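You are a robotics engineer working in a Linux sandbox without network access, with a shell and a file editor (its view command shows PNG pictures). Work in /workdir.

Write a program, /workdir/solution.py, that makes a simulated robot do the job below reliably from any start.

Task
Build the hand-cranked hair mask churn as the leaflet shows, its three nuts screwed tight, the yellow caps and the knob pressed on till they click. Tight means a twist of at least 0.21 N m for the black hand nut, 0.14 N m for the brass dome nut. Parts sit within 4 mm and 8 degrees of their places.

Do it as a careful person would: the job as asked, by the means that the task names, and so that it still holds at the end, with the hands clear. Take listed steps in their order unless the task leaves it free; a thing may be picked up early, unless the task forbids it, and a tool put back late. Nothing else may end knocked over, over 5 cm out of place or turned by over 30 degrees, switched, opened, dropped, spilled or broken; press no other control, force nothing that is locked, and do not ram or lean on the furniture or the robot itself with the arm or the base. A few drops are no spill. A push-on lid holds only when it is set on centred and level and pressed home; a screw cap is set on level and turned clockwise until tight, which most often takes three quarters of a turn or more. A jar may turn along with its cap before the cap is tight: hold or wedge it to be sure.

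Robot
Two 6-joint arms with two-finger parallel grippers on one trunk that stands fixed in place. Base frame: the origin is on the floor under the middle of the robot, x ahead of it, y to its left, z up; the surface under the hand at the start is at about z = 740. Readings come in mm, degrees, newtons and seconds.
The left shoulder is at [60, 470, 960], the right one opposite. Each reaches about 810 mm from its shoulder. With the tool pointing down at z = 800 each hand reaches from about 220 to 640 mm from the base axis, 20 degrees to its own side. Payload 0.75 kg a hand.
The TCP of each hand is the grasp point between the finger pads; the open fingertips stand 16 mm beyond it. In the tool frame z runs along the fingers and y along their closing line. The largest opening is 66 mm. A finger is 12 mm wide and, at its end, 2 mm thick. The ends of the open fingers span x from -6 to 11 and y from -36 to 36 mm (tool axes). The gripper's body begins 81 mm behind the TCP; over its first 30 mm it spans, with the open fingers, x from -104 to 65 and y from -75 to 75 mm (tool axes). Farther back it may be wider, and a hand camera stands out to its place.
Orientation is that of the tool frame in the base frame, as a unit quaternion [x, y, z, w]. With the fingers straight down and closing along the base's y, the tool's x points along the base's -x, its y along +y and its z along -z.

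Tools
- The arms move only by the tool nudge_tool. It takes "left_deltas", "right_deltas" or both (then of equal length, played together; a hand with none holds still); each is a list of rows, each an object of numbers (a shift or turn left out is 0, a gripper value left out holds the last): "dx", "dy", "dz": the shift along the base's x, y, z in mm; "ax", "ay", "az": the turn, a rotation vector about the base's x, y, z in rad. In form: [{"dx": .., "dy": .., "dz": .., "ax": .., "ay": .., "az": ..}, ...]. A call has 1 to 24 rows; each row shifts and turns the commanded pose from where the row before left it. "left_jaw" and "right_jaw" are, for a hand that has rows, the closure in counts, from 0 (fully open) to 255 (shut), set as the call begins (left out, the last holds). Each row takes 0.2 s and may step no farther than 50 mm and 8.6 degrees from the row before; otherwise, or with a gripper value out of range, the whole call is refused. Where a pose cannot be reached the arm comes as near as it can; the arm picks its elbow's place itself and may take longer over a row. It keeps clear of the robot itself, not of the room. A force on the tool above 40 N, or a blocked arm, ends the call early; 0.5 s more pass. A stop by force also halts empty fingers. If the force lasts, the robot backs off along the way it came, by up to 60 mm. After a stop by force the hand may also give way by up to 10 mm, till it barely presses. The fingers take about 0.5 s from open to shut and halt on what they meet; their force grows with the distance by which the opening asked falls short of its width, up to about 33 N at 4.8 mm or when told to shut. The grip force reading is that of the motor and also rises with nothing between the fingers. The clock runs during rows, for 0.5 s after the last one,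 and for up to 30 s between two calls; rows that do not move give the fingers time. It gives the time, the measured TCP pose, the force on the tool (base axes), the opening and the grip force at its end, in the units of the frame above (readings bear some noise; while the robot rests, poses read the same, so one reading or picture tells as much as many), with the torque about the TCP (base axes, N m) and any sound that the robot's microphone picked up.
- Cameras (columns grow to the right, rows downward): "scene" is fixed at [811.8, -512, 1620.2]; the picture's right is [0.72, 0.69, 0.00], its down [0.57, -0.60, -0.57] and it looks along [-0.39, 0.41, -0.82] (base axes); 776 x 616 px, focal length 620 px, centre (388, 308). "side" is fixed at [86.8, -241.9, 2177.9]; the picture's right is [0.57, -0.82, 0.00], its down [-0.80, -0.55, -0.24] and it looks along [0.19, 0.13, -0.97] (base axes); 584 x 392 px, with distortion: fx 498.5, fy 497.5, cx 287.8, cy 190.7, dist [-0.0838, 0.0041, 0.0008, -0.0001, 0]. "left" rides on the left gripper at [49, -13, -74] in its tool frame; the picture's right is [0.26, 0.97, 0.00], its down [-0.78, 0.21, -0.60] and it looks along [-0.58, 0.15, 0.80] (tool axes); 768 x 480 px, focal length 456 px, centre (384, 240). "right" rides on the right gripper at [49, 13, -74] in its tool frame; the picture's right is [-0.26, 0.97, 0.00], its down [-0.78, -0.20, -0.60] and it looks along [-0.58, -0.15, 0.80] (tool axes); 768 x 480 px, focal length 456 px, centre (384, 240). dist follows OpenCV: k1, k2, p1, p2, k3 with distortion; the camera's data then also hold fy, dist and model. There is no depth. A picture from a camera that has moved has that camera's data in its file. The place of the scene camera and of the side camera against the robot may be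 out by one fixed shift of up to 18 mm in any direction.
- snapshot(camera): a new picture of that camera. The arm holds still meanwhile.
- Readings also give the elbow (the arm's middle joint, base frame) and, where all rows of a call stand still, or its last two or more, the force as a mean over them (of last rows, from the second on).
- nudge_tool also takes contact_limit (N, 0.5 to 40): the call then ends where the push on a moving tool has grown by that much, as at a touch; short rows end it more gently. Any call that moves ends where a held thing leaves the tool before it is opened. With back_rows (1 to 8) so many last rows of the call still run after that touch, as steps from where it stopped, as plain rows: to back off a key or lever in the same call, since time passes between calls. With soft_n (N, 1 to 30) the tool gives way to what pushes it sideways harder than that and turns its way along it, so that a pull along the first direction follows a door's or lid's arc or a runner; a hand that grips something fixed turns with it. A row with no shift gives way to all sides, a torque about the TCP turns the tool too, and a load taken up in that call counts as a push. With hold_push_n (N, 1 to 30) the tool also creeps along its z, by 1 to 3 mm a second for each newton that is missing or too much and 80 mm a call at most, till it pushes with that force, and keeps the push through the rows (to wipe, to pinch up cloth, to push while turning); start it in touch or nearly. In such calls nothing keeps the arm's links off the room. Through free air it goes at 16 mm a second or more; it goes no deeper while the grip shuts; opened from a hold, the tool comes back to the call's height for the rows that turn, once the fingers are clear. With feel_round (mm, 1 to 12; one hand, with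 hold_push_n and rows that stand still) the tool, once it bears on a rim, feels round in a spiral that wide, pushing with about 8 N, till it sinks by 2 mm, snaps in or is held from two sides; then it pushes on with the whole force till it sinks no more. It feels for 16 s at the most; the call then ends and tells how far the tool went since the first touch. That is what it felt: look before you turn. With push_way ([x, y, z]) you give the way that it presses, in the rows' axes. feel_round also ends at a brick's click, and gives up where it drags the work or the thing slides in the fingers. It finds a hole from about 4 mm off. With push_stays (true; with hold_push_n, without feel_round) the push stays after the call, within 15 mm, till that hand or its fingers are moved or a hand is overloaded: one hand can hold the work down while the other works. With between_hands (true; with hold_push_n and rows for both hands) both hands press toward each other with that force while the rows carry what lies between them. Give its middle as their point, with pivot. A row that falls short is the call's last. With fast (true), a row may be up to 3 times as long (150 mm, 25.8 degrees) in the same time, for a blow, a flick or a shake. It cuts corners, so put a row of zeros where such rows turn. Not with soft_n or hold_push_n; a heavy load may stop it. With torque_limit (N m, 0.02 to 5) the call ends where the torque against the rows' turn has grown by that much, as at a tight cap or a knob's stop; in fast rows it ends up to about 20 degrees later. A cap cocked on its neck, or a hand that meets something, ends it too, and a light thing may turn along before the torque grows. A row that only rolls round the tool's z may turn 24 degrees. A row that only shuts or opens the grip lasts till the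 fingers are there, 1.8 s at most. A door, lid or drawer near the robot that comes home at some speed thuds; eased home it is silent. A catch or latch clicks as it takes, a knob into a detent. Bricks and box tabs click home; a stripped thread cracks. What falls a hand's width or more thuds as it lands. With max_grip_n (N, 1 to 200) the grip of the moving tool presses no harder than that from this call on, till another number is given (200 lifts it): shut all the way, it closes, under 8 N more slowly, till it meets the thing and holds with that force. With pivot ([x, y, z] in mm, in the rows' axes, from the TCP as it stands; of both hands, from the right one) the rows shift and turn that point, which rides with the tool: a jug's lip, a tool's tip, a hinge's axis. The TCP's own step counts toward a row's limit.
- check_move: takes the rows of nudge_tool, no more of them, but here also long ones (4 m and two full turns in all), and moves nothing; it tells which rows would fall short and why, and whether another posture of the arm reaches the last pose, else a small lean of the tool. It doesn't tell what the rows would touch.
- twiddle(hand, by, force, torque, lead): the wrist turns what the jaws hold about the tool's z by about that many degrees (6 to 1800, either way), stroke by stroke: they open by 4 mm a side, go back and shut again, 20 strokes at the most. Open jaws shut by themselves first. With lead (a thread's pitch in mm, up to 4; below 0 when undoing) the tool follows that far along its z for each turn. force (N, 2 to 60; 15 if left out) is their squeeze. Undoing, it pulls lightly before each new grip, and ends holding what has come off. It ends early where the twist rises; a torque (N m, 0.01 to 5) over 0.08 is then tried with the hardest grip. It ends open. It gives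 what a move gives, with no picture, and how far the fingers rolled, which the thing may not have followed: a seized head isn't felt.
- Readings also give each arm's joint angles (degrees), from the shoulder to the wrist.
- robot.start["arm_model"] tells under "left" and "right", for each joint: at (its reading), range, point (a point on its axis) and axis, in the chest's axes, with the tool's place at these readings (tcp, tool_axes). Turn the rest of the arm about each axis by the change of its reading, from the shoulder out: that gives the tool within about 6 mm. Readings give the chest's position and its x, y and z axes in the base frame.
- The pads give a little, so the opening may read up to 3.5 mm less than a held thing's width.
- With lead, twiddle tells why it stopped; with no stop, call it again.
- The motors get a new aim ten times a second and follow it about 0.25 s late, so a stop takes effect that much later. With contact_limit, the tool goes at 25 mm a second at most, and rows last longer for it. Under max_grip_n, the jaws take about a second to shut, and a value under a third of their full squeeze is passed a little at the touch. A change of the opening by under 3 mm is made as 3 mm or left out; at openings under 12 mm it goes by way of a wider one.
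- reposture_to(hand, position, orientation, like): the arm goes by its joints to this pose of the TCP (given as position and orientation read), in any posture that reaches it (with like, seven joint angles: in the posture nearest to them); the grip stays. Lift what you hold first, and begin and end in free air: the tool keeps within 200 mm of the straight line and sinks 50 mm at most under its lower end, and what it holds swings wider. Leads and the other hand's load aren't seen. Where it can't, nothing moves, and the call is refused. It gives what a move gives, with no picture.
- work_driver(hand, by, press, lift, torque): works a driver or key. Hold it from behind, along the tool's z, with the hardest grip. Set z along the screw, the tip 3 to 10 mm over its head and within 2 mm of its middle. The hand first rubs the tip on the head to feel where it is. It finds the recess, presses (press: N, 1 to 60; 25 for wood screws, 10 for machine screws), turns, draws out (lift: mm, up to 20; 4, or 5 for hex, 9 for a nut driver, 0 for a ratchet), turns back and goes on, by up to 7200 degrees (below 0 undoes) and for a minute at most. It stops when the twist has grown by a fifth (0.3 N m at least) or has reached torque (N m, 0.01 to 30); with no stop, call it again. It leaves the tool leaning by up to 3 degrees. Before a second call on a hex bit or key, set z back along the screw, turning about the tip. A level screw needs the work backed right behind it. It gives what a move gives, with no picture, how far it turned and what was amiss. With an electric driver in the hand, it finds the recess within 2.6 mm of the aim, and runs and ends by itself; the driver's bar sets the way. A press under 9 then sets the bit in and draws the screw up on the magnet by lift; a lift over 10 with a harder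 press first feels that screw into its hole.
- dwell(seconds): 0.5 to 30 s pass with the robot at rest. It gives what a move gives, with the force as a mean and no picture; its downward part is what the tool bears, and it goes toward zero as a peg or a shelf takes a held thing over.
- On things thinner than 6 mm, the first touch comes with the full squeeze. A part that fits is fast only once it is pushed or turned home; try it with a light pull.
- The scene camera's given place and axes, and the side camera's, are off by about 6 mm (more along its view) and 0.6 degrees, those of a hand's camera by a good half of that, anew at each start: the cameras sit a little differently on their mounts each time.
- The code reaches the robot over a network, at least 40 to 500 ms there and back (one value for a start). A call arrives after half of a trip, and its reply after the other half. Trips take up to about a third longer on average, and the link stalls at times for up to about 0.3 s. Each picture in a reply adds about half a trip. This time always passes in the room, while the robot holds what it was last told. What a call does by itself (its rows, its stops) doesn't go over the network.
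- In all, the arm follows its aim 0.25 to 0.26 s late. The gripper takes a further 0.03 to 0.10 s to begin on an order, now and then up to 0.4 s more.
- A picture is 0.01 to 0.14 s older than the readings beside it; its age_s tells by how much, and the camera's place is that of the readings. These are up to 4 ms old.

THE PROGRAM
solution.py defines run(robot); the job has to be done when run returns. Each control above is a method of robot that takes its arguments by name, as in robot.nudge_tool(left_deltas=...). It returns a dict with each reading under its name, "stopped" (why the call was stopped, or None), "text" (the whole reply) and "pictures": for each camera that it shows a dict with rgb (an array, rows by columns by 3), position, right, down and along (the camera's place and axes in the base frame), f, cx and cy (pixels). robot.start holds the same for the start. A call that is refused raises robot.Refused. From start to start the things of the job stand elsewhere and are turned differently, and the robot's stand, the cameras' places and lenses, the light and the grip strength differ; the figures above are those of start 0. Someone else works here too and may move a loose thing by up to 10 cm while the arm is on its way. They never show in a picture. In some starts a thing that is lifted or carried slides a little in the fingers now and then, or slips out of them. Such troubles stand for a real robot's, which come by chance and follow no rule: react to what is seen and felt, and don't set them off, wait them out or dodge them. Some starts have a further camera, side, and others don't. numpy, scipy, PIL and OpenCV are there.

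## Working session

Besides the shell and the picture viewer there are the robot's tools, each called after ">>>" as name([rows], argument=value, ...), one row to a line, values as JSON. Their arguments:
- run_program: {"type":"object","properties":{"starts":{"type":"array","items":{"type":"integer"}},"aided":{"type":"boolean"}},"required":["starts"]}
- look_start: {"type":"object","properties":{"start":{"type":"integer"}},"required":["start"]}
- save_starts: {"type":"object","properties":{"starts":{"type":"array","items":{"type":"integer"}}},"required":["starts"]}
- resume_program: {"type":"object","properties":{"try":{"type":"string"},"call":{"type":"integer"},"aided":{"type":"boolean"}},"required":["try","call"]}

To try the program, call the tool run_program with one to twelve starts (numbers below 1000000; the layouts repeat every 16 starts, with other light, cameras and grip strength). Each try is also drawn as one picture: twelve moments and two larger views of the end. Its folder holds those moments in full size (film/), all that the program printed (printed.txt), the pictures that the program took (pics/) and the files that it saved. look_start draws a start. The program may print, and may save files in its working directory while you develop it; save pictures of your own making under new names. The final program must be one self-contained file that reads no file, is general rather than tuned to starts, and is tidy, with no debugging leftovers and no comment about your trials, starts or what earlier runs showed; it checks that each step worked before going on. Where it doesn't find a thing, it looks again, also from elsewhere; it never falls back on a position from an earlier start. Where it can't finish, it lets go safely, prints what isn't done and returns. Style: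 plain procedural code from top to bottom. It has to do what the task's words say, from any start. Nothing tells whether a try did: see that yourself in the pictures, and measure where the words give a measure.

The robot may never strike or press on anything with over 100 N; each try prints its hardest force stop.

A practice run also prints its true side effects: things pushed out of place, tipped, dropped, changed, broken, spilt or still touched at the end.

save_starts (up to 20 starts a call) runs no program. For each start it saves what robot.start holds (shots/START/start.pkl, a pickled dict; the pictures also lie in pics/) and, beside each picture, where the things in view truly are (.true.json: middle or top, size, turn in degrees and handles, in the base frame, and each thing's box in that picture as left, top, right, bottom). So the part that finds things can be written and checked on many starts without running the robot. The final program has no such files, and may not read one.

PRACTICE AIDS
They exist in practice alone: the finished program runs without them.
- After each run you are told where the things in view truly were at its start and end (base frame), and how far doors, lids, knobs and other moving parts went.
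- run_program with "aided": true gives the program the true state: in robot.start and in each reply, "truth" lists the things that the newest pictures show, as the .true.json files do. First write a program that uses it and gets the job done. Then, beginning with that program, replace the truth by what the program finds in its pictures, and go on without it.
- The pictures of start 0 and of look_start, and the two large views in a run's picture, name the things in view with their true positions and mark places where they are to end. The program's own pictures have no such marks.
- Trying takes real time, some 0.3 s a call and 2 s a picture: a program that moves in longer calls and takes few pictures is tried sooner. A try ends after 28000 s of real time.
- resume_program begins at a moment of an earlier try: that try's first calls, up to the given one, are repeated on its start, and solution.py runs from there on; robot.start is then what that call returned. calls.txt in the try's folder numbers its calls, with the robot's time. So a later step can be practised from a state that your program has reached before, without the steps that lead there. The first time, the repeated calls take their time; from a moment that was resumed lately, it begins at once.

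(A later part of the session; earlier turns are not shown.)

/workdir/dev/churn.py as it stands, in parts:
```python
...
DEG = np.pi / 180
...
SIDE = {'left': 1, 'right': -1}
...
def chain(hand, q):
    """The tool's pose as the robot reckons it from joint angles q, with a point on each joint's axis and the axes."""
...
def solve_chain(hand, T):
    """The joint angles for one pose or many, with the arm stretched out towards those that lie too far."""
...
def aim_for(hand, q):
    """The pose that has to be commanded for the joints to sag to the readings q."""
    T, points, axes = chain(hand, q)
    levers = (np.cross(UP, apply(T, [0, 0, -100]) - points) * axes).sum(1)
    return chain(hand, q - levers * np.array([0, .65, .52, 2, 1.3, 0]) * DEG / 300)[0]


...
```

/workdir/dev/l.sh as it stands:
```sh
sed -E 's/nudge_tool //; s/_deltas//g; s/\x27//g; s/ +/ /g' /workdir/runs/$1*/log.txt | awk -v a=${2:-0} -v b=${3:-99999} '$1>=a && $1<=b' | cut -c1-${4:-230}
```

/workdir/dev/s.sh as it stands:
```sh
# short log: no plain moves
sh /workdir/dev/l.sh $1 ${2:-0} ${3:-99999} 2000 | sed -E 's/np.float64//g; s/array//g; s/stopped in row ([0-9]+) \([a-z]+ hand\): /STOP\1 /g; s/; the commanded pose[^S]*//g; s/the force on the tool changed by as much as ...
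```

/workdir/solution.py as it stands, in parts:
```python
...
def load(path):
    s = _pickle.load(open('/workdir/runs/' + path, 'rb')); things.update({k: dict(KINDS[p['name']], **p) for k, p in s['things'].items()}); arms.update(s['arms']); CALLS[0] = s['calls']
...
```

```bash
cd /workdir; grep -E "^356 " runs/031_start5/log.txt | cut -c1-900; sh dev/s.sh 031_start5 425 612 200 | grep -v -E '^[0-9]+ (hover)' | cut -c1-170
```

```text
356   nudge_tool {'right_deltas': 8} t=726 r p=[ 284.5 -240.5  782.1] F=[0.2 0.9 2.2] w=40.6 g=0.1  right hand out of reach, approached as far as the arm can: row 2 (row 2: the arm would meet the robot's body; short by 5.0 mm and 0.0 degrees)
429 part bush 2 True 0.86 [-0.8 -0.5 -0.4] [-0.5 0.1 -0.3] at [241.8 170.4 -3.5] tool [28.3 2.4 27.9]
433 {left: 3, contact_limit: 15} t=878 l p=[278.8 212.7 768.8] F=[ 1.5 -1.1 2.2] w=39.7 g=0.0 
434 {left: 1, max_grip_n: 200, left_jaw: 255} t=878 l p=[279. 212.9 768.6] F=[0.5 0. 5.6] w=26.0 g=33.1 
438 grip 0.84 [ 0.3 -0. -0.1] [ 0.1 -0.1 -0.4]
438 churn True ((0.73), 519) [0.2 1.2 0.6] [ 0.1 -0.1 0.3] z 0.4
438 part paddle 2 True 0.65 [0.9 1.2 0. ] [ 0.3 0.4 -0.9] at [ 5.6 -0.5 34. ] tool [-38.3 -19.8 137.1]
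442 grip 0.86 [ 0. 0. -0.] [ 0. 0.1 -0.1]
442 churn True ((0.71), 429) [ 0.2 0.1 -0. ] [ 0. -0. -0.1] z 0.3
442 aimed bush 2 left [ 0.1 0.5 39.4] mine [ 5.3 -0.4 148.2] yaw 29.1 tilt 0.4 true [ 5. 0.1 149. ] yaw 24.0 tilt 0 z [141. 156.] | host mine [ 5.6 -0.7 85.5] yaw -91.1 t
443 {left: 13, contact_limit: 9} t=898 l p=[454.8 -20.1 887.4] F=[-0.2 0.8 0.6] w=26.0 g=33.0 
443 lower 9.5 True [ 0.7 0.9 10. ] [-0.2 0.8 0.6]
443 shifted [ 0.8 -0.1 0.6]
444 {left: 5, contact_limit: 9} t=900 l p=[454.8 -20.4 879.7] F=[1.1 0.1 1.8] w=26.0 g=32.4 
445 {left: 4, contact_limit: 9} t=901 l p=[454.9 -20.4 876.7] F=[-0.8 -0.4 3.1] w=26.0 g=32.7 
445 lower 0.5 True [ 0.5 -0. -0.4] [-0.8 -0.4 3.1]
450 churn True ((0.65), 844) [ 0.2 0.2 -0.3] [ 0. 0. -0.] z 0.0
450 part bush 2 True 0.84 [-0.2 0.2 -0.4] [-0.2 -0.1 -0. ] at [ 5.2 0.2 101.1] tool [17.6 -3.1 46.3]
450 verify bush 2 0.84 mine [ 5. -0. 108.7] yaw 29.2 tilt 0.0 true [ 5. 1.1 108. ] yaw 24.0 tilt 0 z [101. 116.]
450 saved 10 t=906
450 plan bush 1.9 [(left, (1.9), tilt, 20, ([459. , 20.9, 849.5]))]
454 part bush True 0.85 [-0.2 -0.3 -0.1] [ 0. -0. -0.] at [307.5 155.7 0.3] tool [-8.1 -8.7 46.9]
457 {left: 3, contact_limit: 15} t=920 l p=[305. 280. 773.2] F=[ 0.3 -0.3 2.5] w=40.0 g=0.0 
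458 {left: 1, max_grip_n: 200, left_jaw: 255} t=921 l p=[304.2 280.4 772.5] F=[-1.5 2.6 2.9] w=26.7 g=33.5 
462 grip 0.86 [ 0.1 0.2 -0.3] [-0.2 -0.2 0.5]
462 churn True ((0.72), 672) [-0.3 -0.1 0.3] [ 0. -0.1 -0.1] z 0.4
462 part paddle True 0.71 [0.8 0.8 0. ] [-0.1 0.2 -0.3] at [46.2 0.3 34. ] tool [ 33.7 -39.8 152. ]
467 grip 0.88 [ 0. 0. -0.] [-0.1 0.3 0.2]
467 churn True ((0.68), 598) [0. 0. 0.1] [-0. -0. 0.1] z 0.4
467 aimed bush left [-0.4 -0.7 39.3] mine [ 45.9 -0.2 148.1] yaw 166.3 tilt 1.2 true [ 46. 0.8 148. ] yaw -180.0 tilt 1 z [141. 156.] | host mine [45.9 -0.1 85.5] yaw -17
468 {left: 13, contact_limit: 9} t=945 l p=[456.7 19. 885.1] F=[-0.5 0.1 1.6] w=26.7 g=33.2 
468 lower 9.5 True [-0.5 0.1 10.7] [-0.5 0.1 1.6]
469 shifted [-0.1 0.5 2.3]
470 {left: 6, contact_limit: 9} t=948 l p=[456.9 17.5 874.9] F=[ 1. -0.8 4.7] w=26.7 g=33.8 
470 lower 0.5 True [0.5 1.3 0.9] [ 1. -0.8 4.7]
475 churn True ((0.63), 724) [ 0.3 -0.7 -0.5] [-0.1 0.1 -0.2] z -0.0
475 part bush True 0.78 [ 0.8 -0.6 -0.5] [-0.2 -0.1 -0. ] at [ 44.5 -0.8 101. ] tool [ -6.2 -11.7 49.7]
475 verify bush 0.78 mine [ 45. -0. 108.8] yaw 165.0 tilt 0.0 true [ 44. -0.2 108. ] yaw 179.0 tilt 0 z [101. 116.]
475 saved 11 t=953
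475 plan gear 1.7 [(right, (1.7), tilt, 15, ([458.6, -19.7, 864. ]))]
475 plan gear 2 1.3 [(right, (1.3), tilt, 15, ([458.6, -19.7, 864. ]))]
480 part gear 2 True 0.9 [-0.7 -0.2 0.4] [ 0.1 0.2 -0. ] at [-340.7 -151.1 -0.5] tool [-2.4 -4.7 47.1]
483 {right: 3, contact_limit: 15} t=973 r p=[ 603.3 -367. 767.2] F=[2.1 0.5 2.6] w=58.9 g=0.1 
484 {right: 1, max_grip_n: 200, right_jaw: 255} t=974 r p=[ 603.5 -367.2 766.8] F=[-4.3 -0.2 4. ] w=45.9 g=32.8 
488 grip 0.84 [ 0.4 -0. -0.4] [-0.1 0.2 0.3]
488 churn True ((0.64), 603) [-0.3 -0.1 0.4] [ 0.1 0.1 -0.1] z 0.3
488 part paddle 2 True 0.59 [-0.1 0.3 -0. ] [-0.2 -0. 1.2] at [ 5.3 0.1 34. ] tool [-39.1 33.8 151.4]
494 grip 0.86 [ 0. 0. -0.1] [ 0. 0. -0.]
494 churn True ((0.6), 490) [-0.5 -0.1 -0.4] [-0. 0. 0.] z -0.0
494 aimed gear 2 right [ 0.4 0.2 29.2] mine [ 5.9 -0.2 151.2] yaw -89.9 tilt 0.2 true [ 5. 0.1 151. ] yaw -90.0 tilt 0 z [145. 157.] | host mine [ 5.5 0.1 85.5] yaw -90.0
495 {right: 8, contact_limit: 9} t=1003 r p=[458.3 -20.3 898.5] F=[-1.2 0.7 2.4] w=45.9 g=32.9 
495 lower 14 True [ 0.8 -0.1 15.9] [-1.2 0.7 2.4]
496 {right: 8, contact_limit: 9} t=1004 r p=[458.3 -20.4 893. ] F=[-3.9 -4.5 -2.2] w=45.9 g=32.3 STOP7 contactSTOP7 contact
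497 {right: 7, contact_limit: 9} t=1007 r p=[458.8 -19.9 882.9] F=[ 0.1 -0.4 0.6] w=45.9 g=32.7 STOP7 contactSTOP7 contact
497 lower 0.5 True [1.2 0.4 0.4] [ 0.1 -0.4 0.6]
502 churn True ((0.66), 863) [ 0.6 -0.4 -0.3] [-0. 0.1 0.1] z -0.3
502 part gear 2 True 0.87 [0.3 0.9 1. ] [0. 0. 0.] at [ 5.9 -0.3 117. ] tool [-33.4 8.5 63. ]
502 part gear 2 True 0.82 [1. 1.2 0. ] [ 0. -0.1 0. ] at [ 6.2 -0.9 116. ] tool [-34. 8.2 64.1]
502 verify gear 2 0.82 mine [ 6.2 -0.9 122. ] yaw -90.1 tilt 0.1 true [ 5. -0.9 122. ] yaw -90.0 tilt 0 z [116. 128.]
502 saved 12 t=1012
502 plan gear 5.2 [(right, (0.5), tilt, 10, ([330., 0., 748.])), (left, (1.6), tilt, 20, ([459.3, 19.6, 863.6]))]
506 part gear True 0.88 [-0.4 -0.2 0.7] [ 0.2 -0. 0. ] at [-388.7 -59.1 -7. ] tool [-1.7 -3.7 50.9]
509 {right: 3, contact_limit: 15} t=1028 r p=[ 513.8 -415.1 759.1] F=[-1.3 1.1 3.2] w=58.9 g=0.1 
510 {right: 1, max_grip_n: 200, right_jaw: 255} t=1030 r p=[ 514.4 -414.9 759. ] F=[-2.4 -0.3 4.1] w=45.9 g=33.0 
514 grip 0.9 [-0.3 -0.1 -0. ] [ 0.2 -0.1 0.3]
516 {right: 6, contact_limit: 9} t=1047 r p=[329.9 -0.5 766.9] F=[-1.4 -0.8 8.2] w=45.9 g=33.5 
516 lower -1 True [ 0.8 -0.6 0.7] [-1.4 -0.8 8.2]
525 part gear True 0.91 [0. 0.9 0.3] [ 0. 0.1 -0.1] at [ 24.2 128.2 0.5] tool [-25.1 -15.7 35.8]
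530 {left: 3, contact_limit: 15} t=1074 l p=[328.5 -4.5 769.5] F=[-0.9 5.4 2.8] w=58.6 g=0.0 
531 {left: 1, max_grip_n: 200, left_jaw: 255} t=1076 l p=[329. -5.9 769.1] F=[-0.8 1. 3.5] w=45.9 g=33.1 
535 grip 0.85 [-0.2 -0.1 -0.3] [ 0.2 -0.1 0. ]
535 churn True ((0.67), 806) [1. 0.7 0.4] [-0. -0.4 -0.1] z 0.0
535 part paddle True 0.62 [-0.3 0.2 0. ] [-0. 0.3 1.6] at [45.2 0.3 34. ] tool [ 17.2 -38. 141.1]
540 grip 0.86 [-0. -0. 0.] [ 0.1 -0. 0. ]
540 churn True ((0.67), 584) [-0. -0.1 0.3] [-0. -0. -0.] z 0.4
540 aimed gear left [ 0. 0.1 30.1] mine [ 45.2 -0.3 152.1] yaw -177.0 tilt 0.2 true [ 44. -0.2 152. ] yaw 3.0 tilt 0 z [146. 158.] | host mine [45.2 0.1 85.5] yaw -176.9 
541 {left: 8, contact_limit: 9} t=1097 l p=[457.2 18.7 894.9] F=[-3.8 4. 0.3] w=45.9 g=33.0 
541 lower 14 True [-0.9 -0.7 11. ] [-3.8 4. 0.3]
542 {left: 6, contact_limit: 9} t=1099 l p=[456.9 19.2 883.9] F=[-1. 2.1 3.6] w=45.9 g=33.2 
542 lower 0.5 True [-1.4 -0.7 0.3] [-1. 2.1 3.6]
548 churn True ((0.71), 935) [-0.2 1.2 -0. ] [0.1 0. 0.2] z 0.4
548 part gear True 0.91 [-0.2 0.8 0.1] [-0.1 0.2 0. ] at [ 45.8 0.2 116.1] tool [-13.5 -2.8 53.7]
548 part gear True 0.91 [-0.2 0.6 -0. ] [-0.1 0.1 0. ] at [ 45.6 0.2 116. ] tool [-13.6 -2.8 53.9]
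548 verify gear 0.91 mine [ 45.6 0.2 122. ] yaw -179.8 tilt 0.2 true [ 45. 0.8 122. ] yaw 0.0 tilt 0 z [116. 128.]
548 saved 13 t=1104
548 plan cap 2.0 [(right, (2.0), tilt, 20, ([458.9, -18.7, 877.4]))]
548 plan cap 2 0.7 [(right, (0.7), tilt, 20, ([458.9, -18.7, 877.4]))]
553 part cap 2 True 0.96 [ 0.5 -0. -0.9] [-0. -0.1 0. ] at [-254.1 -130.5 -1.5] tool [-1.1 -2.3 40.4]
556 {right: 3, contact_limit: 15} t=1124 r p=[ 583.6 -277.3 764.5] F=[-4.5 -1.8 2.9] w=29.8 g=0.0 
557 {right: 1, max_grip_n: 200, right_jaw: 255} t=1125 r p=[ 583.7 -276.9 764.6] F=[-6.4 -1. 1.3] w=16.7 g=32.9 
560 grip 0.93 [-0.6 -0.3 -0. ] [-0. -0.1 -0. ]
560 churn True ((0.7), 357) [-1.3 -1.3 -0.4] [-0. 0.4 -0.1] z -0.0
560 part paddle 2 True 0.48 [0.5 0. 0. ] [-0.1 0.3 0.3] at [ 5.4 -0.4 34. ] tool [-21.5 14.5 139.4]
565 grip 0.98 [ 0. -0. 0.] [-0. -0.1 0. ]
565 churn True ((0.66), 408) [ 0.4 -0. -0.1] [ 0. -0. -0.1] z -0.2
565 aimed cap 2 right [ 0.1 0.3 17.4] mine [ 6.3 -1. 153.4] yaw -74.9 tilt 0.2 true [-348.7 94.9 7. ] yaw -154.0 tilt 0 z [ 0. 14.] | host mine [ 5.6 -0.6 85.5] yaw -89.7
566 {right: 7, contact_limit: 9} t=1145 r p=[457.6 -20. 898.5] F=[1.4 1. 1.8] w=16.7 g=32.9 
566 lower 4 True [-0. 0.3 4.4] [1.4 1. 1.8]
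567 bear 8 [ 4.4 1. 128.5] [ 4. 3.8 11.9]
568 bear 14 [ 3.7 1.2 128.3] [-2.7 -2.5 16.2]
569 bear 20 [ 3.3 1.3 128.1] [ 0.8 0.5 23.7]
570 {right: 20} t=1159 r p=[455.8 -23.2 891.9] F=[-1.2 -1.4 26.1] w=16.7 g=32.8 heard: snap
570 bear 26 [ 2.5 1.8 126.5] [-1.2 -1.4 26.1]
571 bear 32 [ 2.4 1.5 126.4] [-1. -2. 33.4]
573 {right: 2} t=1167 r p=[455.1 -23.2 943. ] F=[ 1.2 0.1 -4.3] w=16.7 g=33.5 heard: pop
575 grip 0.91 [-0.7 0.1 -0.8] [-0. -0.3 0. ]
575 churn True ((0.63), 315) [-5.5 -5.4 0.1] [-0.1 -0.1 1. ] z -0.1
575 part paddle 2 True 0.47 [-0.5 -0.3 -0. ] [ 0.2 -0.3 -0.5] at [ 5.1 0. 34. ] tool [-11.2 17.2 140.7]
578 grip 0.9 [-0. 0. -0.1] [-0. -0.3 0. ]
578 churn True ((0.63), 424) [ 0.4 -0.2 0.1] [ 0. -0. -0.1] z 0.0
584 grip 0.92 [-0. -0. 0.] [-0. -0.3 0. ]
584 aimed cap 2 right [-0.3 -0.5 14.2] mine [ 4.7 0.3 150.2] yaw -75.3 tilt 0.1 true [-341. 96. 7.] yaw -155.0 tilt 0 z [ 0. 14.] | host mine [ 5.2 0.1 85.5] yaw -90.2 ti
585 {right: 6, contact_limit: 9} t=1190 r p=[452.2 -26.3 901. ] F=[2.3 2.1 2.3] w=16.7 g=33.0 
586 {right: 4, contact_limit: 9} t=1192 r p=[452.1 -26.3 897.2] F=[0.3 1.6 2.3] w=16.7 g=33.4 
586 lower 4 True [ 1. -0. 4.] [0.3 1.6 2.3]
587 bear 8 [ 3.3 1.4 128.6] [-0.5 -0.1 7.7]
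588 bear 14 [ 3. 1.2 128.6] [ 0.2 0. 16.4]
589 bear 20 [ 2.4 1.7 128.2] [-1. -1.8 20.5]
590 bear 26 [ 2.4 2. 127.9] [ 3.4 2.5 26.9]
591 {right: 24} t=1211 r p=[449.5 -29.4 892.1] F=[ 5.2 4.1 29.2] w=16.7 g=33.1 heard: snap
591 bear 32 [ 2. 2.5 127.6] [ 5.2 4.1 29.2]
593 {right: 2} t=1214 r p=[449.1 -28.8 945. ] F=[ 1.4 -0.1 -3.4] w=16.7 g=32.8 heard: pop
595 grip 0.89 [-0.3 0. -0.3] [-0. -0.3 0. ]
595 churn True ((0.64), 310) [-6.1 -5.3 -0. ] [0.1 0.1 0.8] z -0.0
595 part paddle 2 True 0.49 [-0.1 -0.2 -0. ] [ 0.1 -0.1 -0.2] at [ 4.9 0.2 34. ] tool [-11.4 18.7 143.6]
600 grip 0.93 [-0. -0. 0.] [-0. -0.2 0. ]
600 churn True ((0.63), 439) [ 0.2 -0. 0.2] [ 0. -0. -0.] z 0.2
600 aimed cap 2 right [-0.5 -0.2 14.3] mine [ 4.5 0.8 150.3] yaw -75.6 tilt 0.1 true [-334.4 95.9 7. ] yaw -156.0 tilt 0 z [ 0. 14.] | host mine [ 4.9 0.3 85.5] yaw -90.4
601 {right: 6, contact_limit: 9} t=1227 r p=[445.3 -32.9 900.2] F=[0.9 1.9 2.3] w=16.7 g=32.6 
602 {right: 4, contact_limit: 9} t=1229 r p=[445.6 -32.7 895.7] F=[-0.1 0.7 2.4] w=16.7 g=33.2 
602 lower 4 True [ 0.2 -0.2 2.5] [-0.1 0.7 2.4]
603 bear 8 [ 3.8 1.3 128.9] [1.4 2. 9.9]
604 bear 14 [ 3. 1.2 128.4] [ 5.9 6.1 17.2]
605 bear 20 [ 2.7 1.9 128. ] [ 1.4 1.5 20. ]
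606 {right: 19} t=1242 r p=[444.1 -34.8 892.2] F=[ 6.3 5.5 25.4] w=16.7 g=33.2 heard: snap
606 bear 26 [ 2.2 1.6 127.8] [ 6.3 5.5 25.4]
607 bear 32 [ 2.6 1.6 127.5] [ 6.4 5.9 33.4]
608 TROUBLE the cap 2 does not go into its place
609 {right: 3} t=1251 r p=[444.2 -34.8 969.8] F=[ 0.5 0.6 -3.5] w=16.7 g=33.2 heard: pop
612 grip 0.9 [-0.1 0.2 -0.1] [-0. -0.1 0.1]
```

```bash
cd /workdir; grep -o "heard: [a-z ,]*" runs/031_start5/log.txt | sort | uniq -c; sh dev/s.sh 031_start5 805 900 200 | grep -v -E '^[0-9]+ (hover)' | cut -c1-170; grep -n "bear.*snap\|snap" runs/031_start5/log.txt | cut -c1-120 | head -20
```

```text
      7 heard: pop
      2 heard: pop stops so far
      7 heard: snap
      2 heard: snap stops so far
      1 heard: thud stops so far
805 grip 0.95 [ 0.2 0. -0.2] [-0. -0.3 0. ]
805 churn False ((0.23), 234) [-0. 0. -0.3] [ 0. -0.1 0. ] z 0.0
805 TROUBLE the churn is not where it was
806 {right: 2} t=1723 r p=[432.3 0.1 970.1] F=[-1.3 -1.3 -3.6] w=16.7 g=32.9 heard: pop stops so far: 3, the hardest at 42 N
807 {right: 24} t=1729 r p=[ 332.1 -151.7 876.2] F=[ 2.6 5.8 -1.5] w=16.7 g=33.1 stops so far: 3, the hardest at 42 N
808 {right: 12} t=1732 r p=[ 316.9 -175.8 791.1] F=[0.3 0.9 1.1] w=16.7 g=32.9 stops so far: 3, the hardest at 42 N
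809 grip 0.97 [-0.1 -0. 0.2] [-0. -0.1 0.1]
810 {right: 11} t=1735 r p=[ 317.1 -174.7 776.9] F=[0.1 0. 2. ] w=16.7 g=33.4 stops so far: 3, the hardest at 42 N
811 {right: 12} t=1738 r p=[ 315.4 -173.7 778.1] F=[1. 0.9 1.9] w=16.7 g=33.4 stops so far: 3, the hardest at 42 N
812 {right: 6, contact_limit: 9} t=1740 r p=[ 315. -174.5 768.4] F=[-1.4 0.1 6.5] w=16.7 g=33.2 stops so far: 3, the hardest at 42 N
812 lower -1 True [ 0.7 -0.3 -0.1] [-1.4 0.1 6.5]
813 {right: 1} t=1740 r p=[ 315. -174.4 768.4] F=[-0.8 -0.2 6.3] w=16.7 g=33.2 stops so far: 3, the hardest at 42 N
814 {right: 1} t=1741 r p=[ 315. -174.4 768.4] F=[0.5 0.3 2.6] w=16.7 g=32.4 stops so far: 3, the hardest at 42 N
815 {right: 1, right_jaw: 139} t=1742 r p=[ 315.5 -174.6 768.5] F=[ 0.4 -0.2 -0.5] w=29.4 g=0.0 stops so far: 3, the hardest at 42 N
816 {right: 3} t=1743 r p=[ 316.4 -175. 821. ] F=[-1.3 0.2 -2.4] w=29.4 g=0.1 stops so far: 3, the hardest at 42 N
817 {right: 24} t=1749 r p=[ 316.8 -374.3 1012.2] F=[3.6 1.7 1.1] w=29.4 g=0.0 stops so far: 3, the hardest at 42 N
818 {right: 6} t=1750 r p=[ 289.2 -404.8 1041.8] F=[4.1 1.4 1.3] w=29.4 g=0.0 stops so far: 3, the hardest at 42 N
818 plan big gear 2.5 [(right, (2.5), tilt, 10, ([ 443.4, -107.2, 864. ]))]
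819 {right: 24, right_jaw: 0} t=1756 r p=[ 520.6 -223.3 915. ] F=[-6. -3.8 0.1] w=65.7 g=0.0 stops so far: 3, the hardest at 42 N
820 {right: 7, right_jaw: 0} t=1758 r p=[ 545.7 -172.4 843.7] F=[-9.2 -7.3 0.4] w=65.7 g=0.0 stops so far: 3, the hardest at 42 N
821 part big gear True 0.75 [-2.5 -2. -0.1] [-0.1 0.1 0.1] at [-127.6 -117.5 -0.2] tool [-23.5 -11.1 94.6]
822 {right: 4, right_jaw: 116} t=1760 r p=[ 558.9 -199.7 803.8] F=[2.2 1.8 1.9] w=35.6 g=0.0 stops so far: 3, the hardest at 42 N
823 {right: 7} t=1762 r p=[ 557.5 -197.5 790.2] F=[-1. -1.2 1.2] w=35.6 g=0.0 stops so far: 3, the hardest at 42 N
824 {right: 3, contact_limit: 15} t=1763 r p=[ 557.4 -197.6 782.5] F=[1.3 0.2 2.1] w=35.6 g=0.0 stops so far: 3, the hardest at 42 N
825 {right: 1, max_grip_n: 200, right_jaw: 255} t=1764 r p=[ 557.3 -197.6 782.2] F=[-0.1 0.7 5.7] w=22.6 g=33.0 stops so far: 3, the hardest at 42 N
826 {right: 6} t=1766 r p=[ 557.5 -196.8 821.4] F=[ 0.4 -0.7 -4. ] w=22.6 g=32.4 stops so far: 3, the hardest at 42 N
827 {right: 2} t=1767 r p=[ 557. -196.8 847.1] F=[ 0.4 0.1 -4.8] w=22.6 g=33.3 stops so far: 3, the hardest at 42 N
828 {right: 24} t=1772 r p=[ 430.1 -154.4 1004.3] F=[6.7 5.6 0. ] w=22.6 g=33.0 stops so far: 3, the hardest at 42 N
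829 {right: 11} t=1775 r p=[ 405.6 -152.6 953.3] F=[1.5 1.1 2.9] w=22.6 g=32.7 stops so far: 3, the hardest at 42 N
830 grip 0.8 [-0. -0.2 0. ] [-0. 0.4 0. ]
830 churn True ((0.65), 593) [-4. 14.4 -0.2] [-0.2 -0. 6.1] z -0.2
831 {right: 2} t=1777 r p=[ 405.4 -152.4 977.7] F=[ 0.1 0.2 -3.7] w=22.6 g=33.4 stops so far: 3, the hardest at 42 N
832 {right: 10} t=1780 r p=[442.7 -93.9 972.9] F=[-6.4 -4.4 -2.2] w=22.6 g=32.3 stops so far: 3, the hardest at 42 N
833 {right: 12} t=1783 r p=[444.2 -93.6 958.2] F=[ 7.1 5.9 -0.9] w=22.6 g=33.2 stops so far: 3, the hardest at 42 N
834 {right: 11} t=1786 r p=[442.5 -93. 957.9] F=[ 3.1 2.7 -2.6] w=22.6 g=33.2 stops so far: 3, the hardest at 42 N
835 grip 0.8 [ 0.3 -0.1 -0. ] [ 0.1 0.9 -0.3]
835 churn True ((0.65), 494) [ 0.3 0.1 -0.2] [-0. -0. 0.1] z -0.4
835 aimed big gear right [ 0.3 0.3 63.3] mine [-44.2 0.5 201.3] yaw 0.3 tilt 0.8 true [-45.1 0.1 201. ] yaw -180.0 tilt 1 z [179. 224.] | host | cam [-55.3 -35.6 100.7]
836 {right: 8, contact_limit: 9} t=1788 r p=[443. -93.2 946.2] F=[8.4 8.5 1.5] w=22.6 g=32.9 stops so far: 3, the hardest at 42 N
837 {right: 4, contact_limit: 9} t=1790 r p=[442.8 -93.4 939.5] F=[8. 7.4 0.6] w=22.6 g=32.3 stops so far: 3, the hardest at 42 N
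837 lower 48 True [ 0.3 0.1 44.6] [8. 7.4 0.6]
838 {right: 19, contact_limit: 9} t=1794 r p=[442.6 -93.7 895.8] F=[0.9 0.8 1.9] w=22.6 g=33.3 stops so far: 3, the hardest at 42 N
838 lower 0.5 True [-0.1 -0. 1.4] [0.9 0.8 1.9]
839 {right: 1} t=1795 r p=[442.5 -93.7 895.6] F=[0.9 0.6 1. ] w=22.6 g=32.8 stops so far: 3, the hardest at 42 N
840 {right: 1, right_jaw: 116} t=1796 r p=[442.3 -94.5 894.7] F=[-5.7 -4.4 -0.8] w=35.6 g=0.1 stops so far: 3, the hardest at 42 N
841 {right: 2} t=1797 r p=[441.8 -94.6 923.6] F=[ 1.3 1.1 -2.8] w=35.6 g=0.0 stops so far: 3, the hardest at 42 N
842 {right: 3, right_jaw: 0} t=1798 r p=[ 463.2 -121.2 926.8] F=[-7.9 -6.6 -1.9] w=65.7 g=0.0 stops so far: 3, the hardest at 42 N
843 churn True ((0.61), 753) [-0. 0.5 0.3] [ 0.2 -0. 0. ] z -0.1
843 part big gear True 0.8 [ 0.3 -0.1 0.2] [-0. -0.2 -0. ] at [-45.2 -0.3 116.2] tool [-27.7 -17.7 64.7]
843 part big gear True 0.8 [ 0.2 -0. 0. ] [-0. -0.2 0. ] at [-45. -0.2 116. ] tool [-27.8 -17.7 64.9]
843 verify big gear 0.8 mine [-44.7 -0.1 138. ] yaw -0.2 tilt 0.2 true [-45.1 0.1 138. ] yaw 179.0 tilt 0 z [116. 160.]
843 saved 16 t=1798
843 plan crank inf []
843 TROUBLE no hand can bring the crank to its place
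844 {right: 24} t=1806 r p=[ 360.9 -336.5 1047.4] F=[6.1 2.4 2.6] w=65.7 g=0.1 stops so far: 3, the hardest at 42 N
845 {right: 10} t=1809 r p=[ 289.3 -403.6 1043.5] F=[3.6 1.9 2.8] w=65.7 g=0.0 stops so far: 3, the hardest at 42 N
845 plan crank inf []
845 TROUBLE no hand can bring the crank to its place
845 plan dome nut 1.5 [(right, (1.5), tilt, 0, ([444.4, -92.2, 907.9]))]
846 {right: 18, right_jaw: 0} t=1815 r p=[ 440.5 -327.7 781.4] F=[-4. -2. 1.4] w=65.7 g=0.1 stops so far: 3, the hardest at 42 N
847 part dome nut True 0.85 [-2.4 -2.2 0.5] [-0.1 0.1 -0. ] at [-281.3 9.6 0.4] tool [-9. 1.8 33.5]
848 {right: 2, right_jaw: 116} t=1816 r p=[ 450. -330.8 788.5] F=[-3.4 -1.7 -0.6] w=35.6 g=0.1 stops so far: 3, the hardest at 42 N
849 {right: 7} t=1818 r p=[ 449.9 -330.1 776.2] F=[1.3 1.4 2.8] w=35.6 g=0.1 stops so far: 3, the hardest at 42 N
850 {right: 3, contact_limit: 15} t=1819 r p=[ 449.4 -330.2 767.2] F=[1. 0.1 1.9] w=35.6 g=0.1 stops so far: 3, the hardest at 42 N
851 {right: 1, max_grip_n: 200, right_jaw: 255} t=1820 r p=[ 449.1 -330.4 766.8] F=[-1. 0.6 2.8] w=22.6 g=33.3 stops so far: 3, the hardest at 42 N
852 {right: 6} t=1822 r p=[ 449.7 -330.8 806.3] F=[-0.8 -1.5 -4.8] w=22.6 g=32.9 stops so far: 3, the hardest at 42 N
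853 {right: 4} t=1824 r p=[ 450.1 -331.5 882.2] F=[-0.2 -0.9 -4.4] w=22.6 g=33.1 stops so far: 3, the hardest at 42 N
854 {right: 21} t=1828 r p=[426.9 -69.2 969.2] F=[-8.2 -9.7 -4.4] w=22.6 g=32.9 stops so far: 3, the hardest at 42 N
855 grip 0.98 [ 0.4 -0.1 -0.6] [0. 0.1 0.1]
855 churn True ((0.65), 716) [-0.6 -0.1 -0.2] [0. 0.1 0.1] z -0.2
856 {right: 4} t=1830 r p=[446.3 -95.5 962.4] F=[10.1 10.1 1.9] w=22.6 g=33.0 stops so far: 3, the hardest at 42 N
857 {right: 11} t=1833 r p=[443.2 -94.2 941.6] F=[-0.9 -0.6 1. ] w=22.6 g=33.1 stops so far: 3, the hardest at 42 N
858 grip 0.98 [ 0.3 0. -0.3] [ 0. 0.1 -0. ]
858 churn True ((0.61), 636) [-0.3 -0.2 0.1] [0. 0. 0.1] z -0.1
858 aimed dome nut right [-0.8 0.2 16.5] mine [-44.9 0.9 185. ] yaw -74.6 tilt 0.4 | host | cam [-27.7 46.8 96. ]
859 {right: 6, contact_limit: 9} t=1835 r p=[443.7 -94.4 934.6] F=[-6.1 -6.2 -4.5] w=22.6 g=33.1 STOP6 contactSTOP6 contact
860 {right: 4, contact_limit: 9} t=1837 r p=[443.5 -94.8 936.1] F=[-6.8 -5. -3. ] w=22.6 g=32.9 STOP3 contactSTOP3 contact
860 lower 6 False [-0.9 -0.2 10.6] [-6.8 -5. -3. ]
861 grip 0.98 [ 0. 0. -0.1] [-0. 0. -0.]
862 {right: 2, hold_push_n: 8, push_way: [0, 0, -1], feel_round: 4} t=1855 r p=[440.6 -95.5 934.4] F=[13.9 12.8 7.5] w=22.6 g=32.7 the right tool went since the first tou
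862 felt [-45.4 0.9 170.7] -> [-45.6 3.5 169.4]
863 {right: 3} t=1856 r p=[ 431.3 -100.3 939.9] F=[-0.6 -1.9 -3.9] w=22.6 g=33.2 stops so far: 3, the hardest at 42 N
864 {right: 2} t=1857 r p=[ 430.8 -100.5 962.5] F=[ 0. 0.5 -3.5] w=22.6 g=33.0 stops so far: 3, the hardest at 42 N
865 {right: 6} t=1859 r p=[424.8 -50.7 945.8] F=[-1.7 -1.2 0.8] w=22.6 g=33.1 stops so far: 3, the hardest at 42 N
866 grip 0.97 [-0.6 -0.1 -0.3] [-0.1 -0.2 0.1]
866 churn True ((0.68), 582) [ 0. -0.1 -0.2] [-0. 0. -0.4] z -0.3
867 {right: 5} t=1861 r p=[446.4 -96.4 961.9] F=[8.7 8.8 0.6] w=22.6 g=33.2 stops so far: 3, the hardest at 42 N
868 {right: 12} t=1864 r p=[443.5 -93.6 941.9] F=[-0.9 -1. 0.9] w=22.6 g=32.7 stops so far: 3, the hardest at 42 N
869 grip 0.95 [ 0.2 0. -0.2] [-0. -0.1 -0. ]
869 churn True ((0.59), 623) [ 0.2 -0.4 -0. ] [-0. 0. -0.] z -0.3
870 {right: 12} t=1867 r p=[444.3 -95.3 944.4] F=[-0.4 0.7 2. ] w=22.6 g=33.2 stops so far: 3, the hardest at 42 N
871 grip 0.96 [-0. -0. 0.] [-0. -0.1 0. ]
871 aimed dome nut right [ 0.4 -0.6 19.9] mine [-45.4 -0.5 188.4] yaw -75.1 tilt 0.2 | host | cam [-27.8 47.2 95.5]
872 {right: 7, contact_limit: 9} t=1870 r p=[443.6 -94.9 933.9] F=[-4.6 -4.3 -3.2] w=22.6 g=32.8 STOP7 contactSTOP7 contact
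873 {right: 4, contact_limit: 9} t=1871 r p=[443.5 -95. 933.9] F=[-6.7 -6.3 -4.7] w=22.6 g=32.9 STOP2 contactSTOP2 contact
873 lower 6 False [-0.3 -0.1 9.6] [-6.7 -6.3 -4.7]
874 grip 0.97 [ 0.3 0. -0.2] [ 0. 0.1 -0. ]
875 {right: 2, hold_push_n: 8, push_way: [0, 0, -1], feel_round: 4} t=1888 r p=[443.7 -94.7 932.2] F=[14.7 11. 8.4] w=22.0 g=32.8 the right tool went since the first touc
875 felt [-45.4 0.4 169.8] -> [-44.8 0.2 167.8]
876 {right: 2, contact_limit: 9} t=1890 r p=[443.6 -94.8 932.1] F=[13.7 9.6 13.5] w=22.0 g=32.5 stops so far: 3, the hardest at 42 N
876 lower 6 True [0. 0. 7.9] [13.7 9.6 13.5]
877 {right: 5} t=1891 r p=[443.3 -94.9 932.1] F=[ 8.2 3.5 13.1] w=22.0 g=32.8 stops so far: 3, the hardest at 42 N
877 bear 3 [-45. 0.4 167.8] [ 8.2 3.5 13.1]
878 {right: 7, torque_limit: 0.15} t=1893 r p=[442.7 -94.4 930.1] F=[11.3 7.1 13.7] w=22.0 g=32.9 stops so far: 3, the hardest at 42 N
878 roll 146.7 [-0. -3.1 6. 0.2 -6.5] M [0.18, 0.22, 0.03] tilt 5.1 
879 {right: 1} t=1894 r p=[442.4 -94.1 929.3] F=[10.5 4.6 12.2] w=22.3 g=33.3 stops so far: 3, the hardest at 42 N
880 {right: 1} t=1895 r p=[442.4 -94.1 929.3] F=[5.7 1.4 5.2] w=22.3 g=33.2 stops so far: 3, the hardest at 42 N
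881 {right: 1, right_jaw: 116} t=1896 r p=[442.1 -94.3 929.3] F=[-1.7 -1.7 -0.5] w=36.3 g=0.0 stops so far: 3, the hardest at 42 N
882 {right: 14} t=1900 r p=[427.3 -90.7 919.1] F=[-5.3 -6.5 -1.8] w=36.6 g=0.6 stops so far: 3, the hardest at 42 N
882 roll -300.2 [ 1. -0.6 2.8 1.2 -1.3] M [0.22, -0.11, -0.01] tilt 7.5 
883 churn True ((0.53), 421) [-0.3 0.1 -0.3] [-0.1 -0.1 -0. ] z -0.5
883 part dome nut True 0.64 [-1.2 -0.5 1.3] [ 0. -0. 1.5] at [-44.2 0.4 166.8] tool [ 7.2 -13.5 7.2]
884 {right: 3} t=1901 r p=[412.9 -86.5 963.8] F=[ 0.1 -0.2 -3.1] w=36.3 g=0.0 heard: thud stops so far: 3, the hardest at 42 N
885 {right: 11, right_jaw: 128} t=1904 r p=[442.3 -92.8 958.7] F=[8.5 9.2 2.1] w=33.2 g=0.1 stops so far: 3, the hardest at 42 N
886 {right: 7} t=1906 r p=[443.2 -93.8 937.4] F=[1.5 1.8 2.7] w=33.2 g=0.0 stops so far: 3, the hardest at 42 N
887 {right: 8} t=1908 r p=[442.7 -93.6 943.2] F=[0.2 1. 2.2] w=33.2 g=0.0 stops so far: 3, the hardest at 42 N
888 {right: 3, contact_limit: 15} t=1909 r p=[442.9 -93.6 934.3] F=[2.4 1.2 2.6] w=33.2 g=0.1 stops so far: 3, the hardest at 42 N
889 {right: 1, max_grip_n: 12, right_jaw: 255} t=1912 r p=[443.2 -94.5 929.1] F=[4.1 3.9 2.7] w=7.1 g=17.4 stops so far: 3, the hardest at 42 N
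890 {right: 18, torque_limit: 0.12} t=1918 r p=[437.9 -89.9 929.2] F=[-4.9 -4.6 -1.9] w=0.0 g=26.1 STOP18 the held thing left the toolSTOP18 the held thing left the tool
890 roll 280.4 [ 0.8 0. -0. -0.1 0.2] M [0.08, -0.11, -0.01] tilt 0.7 STOP18 the held thing left the tool
891 {right: 1, max_grip_n: 200, right_jaw: 255} t=1919 r p=[438. -89.8 929.3] F=[-3.7 -4.6 -1.5] w=0.0 g=25.8 stops so far: 3, the hardest at 42 N
892 {right: 21, torque_limit: 0.22} t=1924 r p=[438.6 -88.4 928.5] F=[5.5 5.7 1.7] w=0.0 g=24.8 stops so far: 3, the hardest at 42 N
892 roll 19.9 [ 0. -0. 0.2 0.1 -0.7] M [-0.06, 0.16, 0.01] tilt 0.2 
893 {right: 1, right_jaw: 128} t=1925 r p=[437.8 -87.6 928.7] F=[-1.8 -0.8 -1.2] w=32.9 g=0.0 stops so far: 3, the hardest at 42 N
894 {right: 14} t=1928 r p=[437.8 -89.5 928. ] F=[ 0.6 0.2 -0.3] w=32.9 g=0.0 stops so far: 3, the hardest at 42 N
894 roll -299.1 [-0. -0.2 0.5 -0.4 -0.2] M [-0.11, 0.06, 0.01] tilt 0.5 
895 churn True ((0.54), 422) [ 0. -0.3 0.5] [0.1 0. 0.1] z -0.0
895 part dome nut False 0.64 [0. 0. 0.] [0. 0. 0.] at [-43.8 0.5 166.3] tool [-2.1 -6.3 14.5]
895 TROUBLE the dome nut is not on its thread
896 {right: 1, right_jaw: 74} t=1929 r p=[437.6 -89.3 928. ] F=[-0.5 0.3 0.3] w=47.1 g=0.0 stops so far: 3, the hardest at 42 N
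897 {right: 4} t=1931 r p=[437.8 -89. 974.4] F=[-5.3 -5.6 -2.5] w=47.1 g=0.0 stops so far: 3, the hardest at 42 N
898 {right: 24} t=1936 r p=[ 390. -296.5 1058.1] F=[5.5 3.9 2.7] w=47.1 g=0.2 stops so far: 3, the hardest at 42 N
899 {right: 17} t=1940 r p=[ 289.9 -404.3 1043.5] F=[4.8 1.3 2.4] w=47.1 g=0.1 stops so far: 3, the hardest at 42 N
733:570   nudge_tool {'right_deltas': 20} t=1159 r p=[455.8 -23.2 891.9] F=[-1.2 -1.4 26.1] w=16.7 g=32.8  heard: snap
767:591   nudge_tool {'right_deltas': 24} t=1211 r p=[449.5 -29.4 892.1] F=[ 5.2  4.1 29.2] w=16.7 g=33.1  heard: snap
792:606   nudge_tool {'right_deltas': 19} t=1242 r p=[444.1 -34.8 892.2] F=[ 6.3  5.5 25.4] w=16.7 g=33.2  heard: snap
844:641   nudge_tool {'right_deltas': 23} t=1332 r p=[439.  -40.  892.8] F=[ 7.8  8.9 31.6] w=16.7 g=32.8  heard: snap
869:655   nudge_tool {'right_deltas': 23} t=1365 r p=[439.3 -46.8 892.7] F=[ 3.4  3.  32.8] w=16.7 g=32.8  heard: snap
892:668   nudge_tool {'right_deltas': 19} t=1392 r p=[438.9 -54.5 892.8] F=[ 4.6  6.3 27.4] w=16.7 g=32.9  heard: snap
948:707   nudge_tool {'right_deltas': 24} t=1485 r p=[439.8 -23.1 891.6] F=[ 4.8  5.9 32.4] w=16.7 g=32.4  heard: snap
1064:781   nudge_tool {'right_deltas': 17} t=1655 r p=[446.3 -22.4 896. ] F=[ 4.7  4.6 28. ] w=16.7 g=33.3  heard: snap 
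1093:798   nudge_tool {'right_deltas': 13} t=1705 r p=[447.1 -22.5 894.9] F=[ 0.8  0.2 33.6] w=16.7 g=33.0  heard: snap 
```

View /workdir/runs/031_start5/film.png

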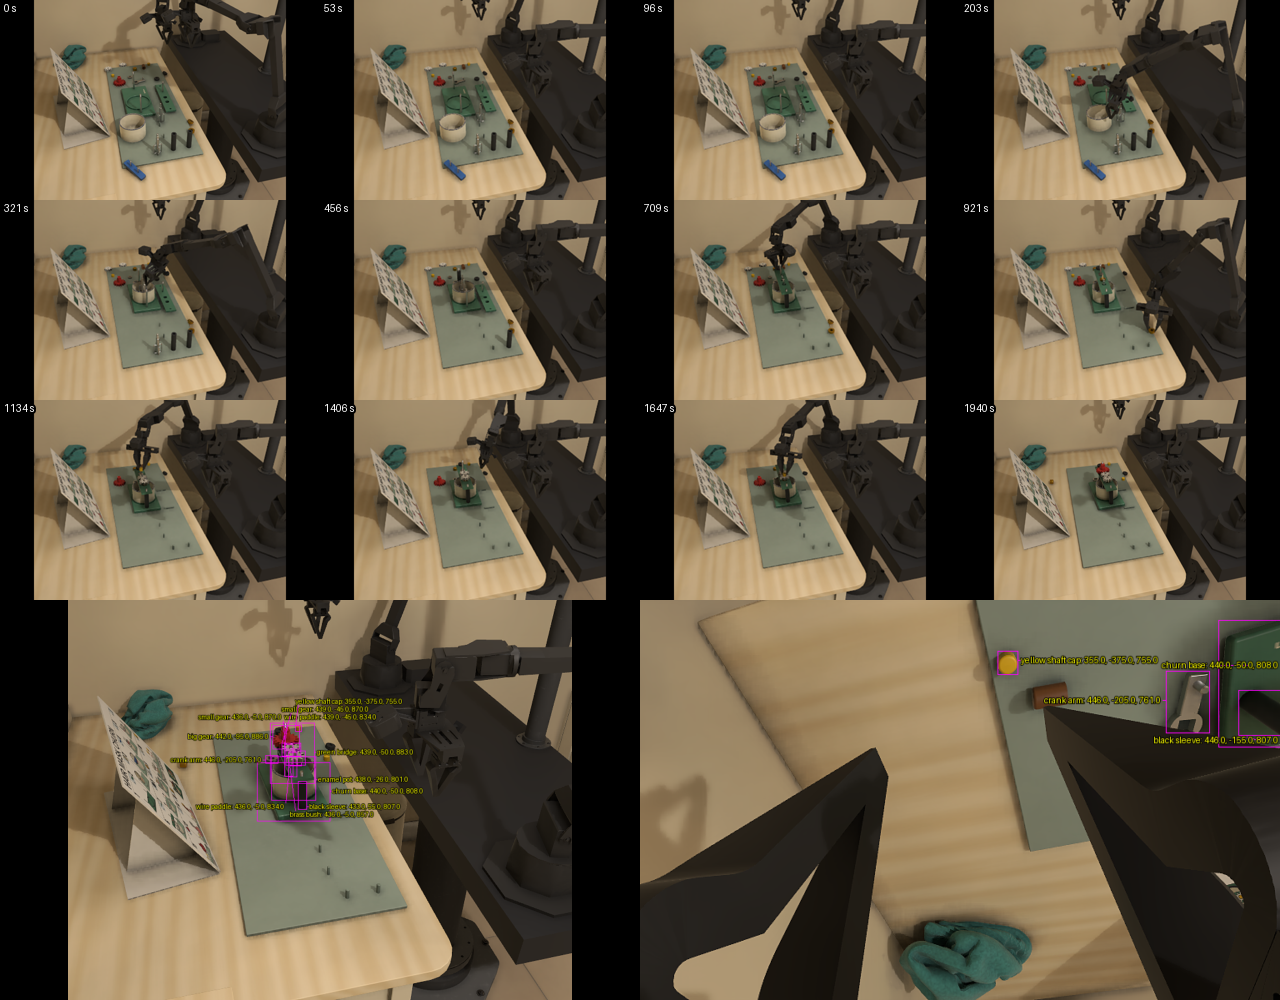

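```bash
cd /workdir; head -c 1500 dev/x24.py; echo; echo ----; head -c 1200 dev/x25.py; echo; ls runs/027* runs/028* runs/029* | grep -v "^v0" | head -40; grep -c . runs/031_start5/calls.txt
```

```text
CMD = {}; DATA = []
def to(Q, n=1):
    rows = {}
    for h in SIDE:
        T = chain(h, Q[h])[0]; d = np.r_[T[:3, 3] - CMD[h][:3, 3], turn_vector(T[:3, :3] @ CMD[h][:3, :3].T)]; CMD[h] = T; rows[h] = [row(d / n)] * n
    return rows
def play(*parts):
    send({h: sum((p[h] for p in parts), []) for h in SIDE})
    return {h: (arms[h]['q'] - solve_chain(h, CMD[h])) / DEG for h in SIDE}
def run(r):
    begin(r); start_arms(); rng = np.random.default_rng(0)
    for h in SIDE: park(h)
    P = dict(right=pose(rot_z(40 * DEG) @ DOWN, [440, -150, 915]), left=pose(rot_z(-40 * DEG) @ rot_y(-25 * DEG) @ DOWN, [470, 130, 915]))
    follow({h: [joints_for(h, P[h])] for h in SIDE}, rest=1)
    for h in SIDE: CMD[h] = aim_for(h, arms[h]['q'] + arms[h]['slack'])
    Q0 = {h: solve_chain(h, CMD[h]) for h in SIDE}
    sign = {h: np.sign(solve_chain(h, shifted(CMD[h], -10 * UP)) - Q0[h] + 1e-6) for h in SIDE}
    for rep in range(6):
        for scale, dwell, n in ((1, 0, 2), (1, 2, 2), (2, 0, 2), (2, 1, 4), (2, 1, 8), (3, 1, 6)):
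            Q = {h: Q0[h] + rng.normal(0, .2, 6) * DEG for h in SIDE}
            back = {h: Q[h] - sign[h] * (scale * RUN_UP + 2 * friction(h, Q[h])) for h in SIDE}
            e = play(to(back, 2), *[to(back)] * dwell, to(Q, n))
            e2 = play(to(Q, 2)) if rep % 2 else None
            e3 = play(to({h: solve_chain(h, shifted(CMD[h], -16 * UP)) for h in SIDE}, 4)) if rep in (2, 4) else None
            if rep in (2, 4): play(to(Q, 2))
            DATA.append
----
CMD = {}; DATA = []; KD = []
def to(Q, n=1):
    rows = {}
    for h in SIDE:
        T = chain(h, Q[h])[0]; d = np.r_[T[:3, 3] - CMD[h][:3, 3], turn_vector(T[:3, :3] @ CMD[h][:3, :3].T)]; CMD[h] = T; rows[h] = [row(d / n)] * n
    return rows
def play(*parts):
    rep = send({h: sum((p[h] for p in parts), []) for h in SIDE})
    KD.append({h: dict(q=arms[h]['q'].copy(), cmd=solve_chain(h, CMD[h]), F=np.r_[rep[h + '_contact_force'], rep[h + '_moment']]) for h in SIDE})
    return {h: (arms[h]['q'] - solve_chain(h, CMD[h])) / DEG for h in SIDE}
def run(r):
    begin(r); start_arms(); rng = np.random.default_rng(0)
    for h in SIDE: park(h)
    P = dict(right=pose(rot_z(40 * DEG) @ DOWN, [440, -150, 915]), left=pose(rot_z(-40 * DEG) @ rot_y(-25 * DEG) @ DOWN, [470, 130, 915]))
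    follow({h: [joints_for(h, P[h])] for h in SIDE}, rest=1)
    for h in SIDE: CMD[h] = aim_for(h, arms[h]['q'] + arms[h]['slack'])
    Q0 = {h: solve_chain(h, CMD[h]) for h in SIDE}
    for k in range(30):
        Q = {h: Q0[h] + rng.normal(0, 1, 6) * friction(h, Q0[h]) for h in SIDE}
        play(to(Q), to(Q, 3))
    nk = len(KD)
    for rep in range(6):
        for amps, n in (((2, 1.6, 1.3, 1.1, .9, .7, .
runs/027_start2:
calls.txt
film
film.png
log.txt
pics
printed.txt
rep.pkl
solution.py

runs/027_start5:
calls.txt
film
film.png
log.txt
pics
printed.txt
rep.pkl
solution.py

runs/028_start2:
calls.txt
film
film.png
log.txt
pics
printed.txt
rep.pkl
solution.py

runs/028_start5:
calls.txt
film
film.png
log.txt
pics
printed.txt
rep.pkl
solution.py

899
```

```bash
cd /workdir; ls -l --time-style=full-iso runs/031_start5/{solution.py,state_survey.pkl,state_0.pkl,state_6.pkl,state_7.pkl,state_13.pkl,state_16.pkl,log.txt,film.png} runs/031_start2/{solution.py,state_survey.pkl,log.txt,film.png} | awk '{print $7,$9}'; ls runs/031_start5/pics | wc -l; tail -c 600 dev/x25.py; python3 - <<'EOF'
import pickle, numpy as np
for r in ('028_start2','028_start5'):
    d=pickle.load(open(f'/workdir/runs/{r}/rep.pkl','rb')); print(type(d), len(d), [len(x) for x in d] if isinstance(d,tuple) else d[0].keys())
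EOF
```

```text
00:00:00.000000000 runs/031_start2/film.png
04:57:54.448679711 runs/031_start2/log.txt
04:32:56.096690134 runs/031_start2/solution.py
04:35:11.208446334 runs/031_start2/state_survey.pkl
00:00:00.000000000 runs/031_start5/film.png
05:35:01.590510963 runs/031_start5/log.txt
04:32:56.303228372 runs/031_start5/solution.py
04:38:01.505754390 runs/031_start5/state_0.pkl
04:54:48.194122199 runs/031_start5/state_13.pkl
05:29:25.074366348 runs/031_start5/state_16.pkl
04:44:02.189410211 runs/031_start5/state_6.pkl
04:48:04.641840846 runs/031_start5/state_7.pkl
04:35:02.273551013 runs/031_start5/state_survey.pkl
326
n(KD)
    for rep in range(6):
        for amps, n in (((2, 1.6, 1.3, 1.1, .9, .7, .5), 2), ((2, 1.6, 1.3, 1.1, .9, .7, .5), 3), ((1.8, 1.6, 1.45, 1.3, 1.15, 1, .9, .8, .7, .6, .5), 2)):
            Q = {h: Q0[h] + rng.normal(0, .3, 6) * DEG for h in SIDE}
            parts = []
            for i, a in enumerate(amps):
                D = {h: Q[h] + (-1) ** i * a * friction(h, Q[h]) for h in SIDE}
                parts += [to(D)] + [to(D, n - 1)]
            e = play(*parts, to(Q, 2))
            DATA.append(dict(v=(len(amps), n), e=e))
    _pickle.dump((KD[:nk], DATA), open('rep.pkl', 'wb'))
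<class 'tuple'> 2 [30, 18]
<class 'tuple'> 2 [30, 18]
```

```bash
cd /workdir/dev; cat > t_tmp.py <<'EOF'
import pickle, numpy as np
from churn import *
np.set_printoptions(precision=3, suppress=True, linewidth=200)
for r in ('028_start2','028_start5'):
    KD=pickle.load(open(f'/workdir/runs/{r}/rep.pkl','rb'))[0]
    for h in SIDE:
        tau=[];sl=[]
        for k in KD:
            d=k[h]; T,p,a=chain(h,d['q']); F=d['F']
            tau.append((np.cross(T[:3,3]-p,F[:3])*a).sum(1)/1000+a@F[3:])
            sl.append((d['cmd']-solve_chain(h,aim_for(h,d['q'])))/DEG)
        tau=np.array(tau);sl=np.array(sl)
        out=[]
        for j in range(6):
            A=np.c_[sl[:,j],np.ones(len(sl))]; x=np.linalg.lstsq(A,-tau[:,j],rcond=None)[0]
            out.append((x[0],x[1]/x[0],np.std(A@x+tau[:,j])/x[0],np.std(sl[:,j])))
        print(r,h);print(np.array(out).T)
EOF
python3 t_tmp.py
```

```text
028_start2 left
[[ -0.243   0.767   3.455   0.026   0.685  -0.002]
 [  0.241  -0.278  -0.403  -0.332   0.21    3.925]
 [ -0.962   0.671   0.207   2.64    0.976 -22.22 ]
 [  0.12    0.586   0.278   0.242   0.191   0.207]]
028_start2 right
[[ 0.341  0.605  1.704  0.182 -0.366  0.069]
 [-0.032 -0.718  0.076 -0.066  0.237  0.002]
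 [ 0.66   0.942  0.557  0.584 -2.127  0.338]
 [ 0.128  0.595  0.337  0.11   0.18   0.122]]
028_start5 left
[[ 0.7    0.858  2.833  0.107  0.248  0.064]
 [ 0.09  -0.217  0.176  0.409  0.697 -0.121]
 [ 0.361  0.531  0.233  0.669  2.436  0.636]
 [ 0.111  0.593  0.259  0.156  0.145  0.12 ]]
028_start5 right
[[ 0.708  0.521  3.224  0.227  1.448  0.001]
 [-0.103 -0.697 -0.037  0.088  0.472 -6.411]
 [ 0.328  1.063  0.271  0.491  0.552 16.215]
 [ 0.126  0.63   0.249  0.12   0.168  0.121]]
```

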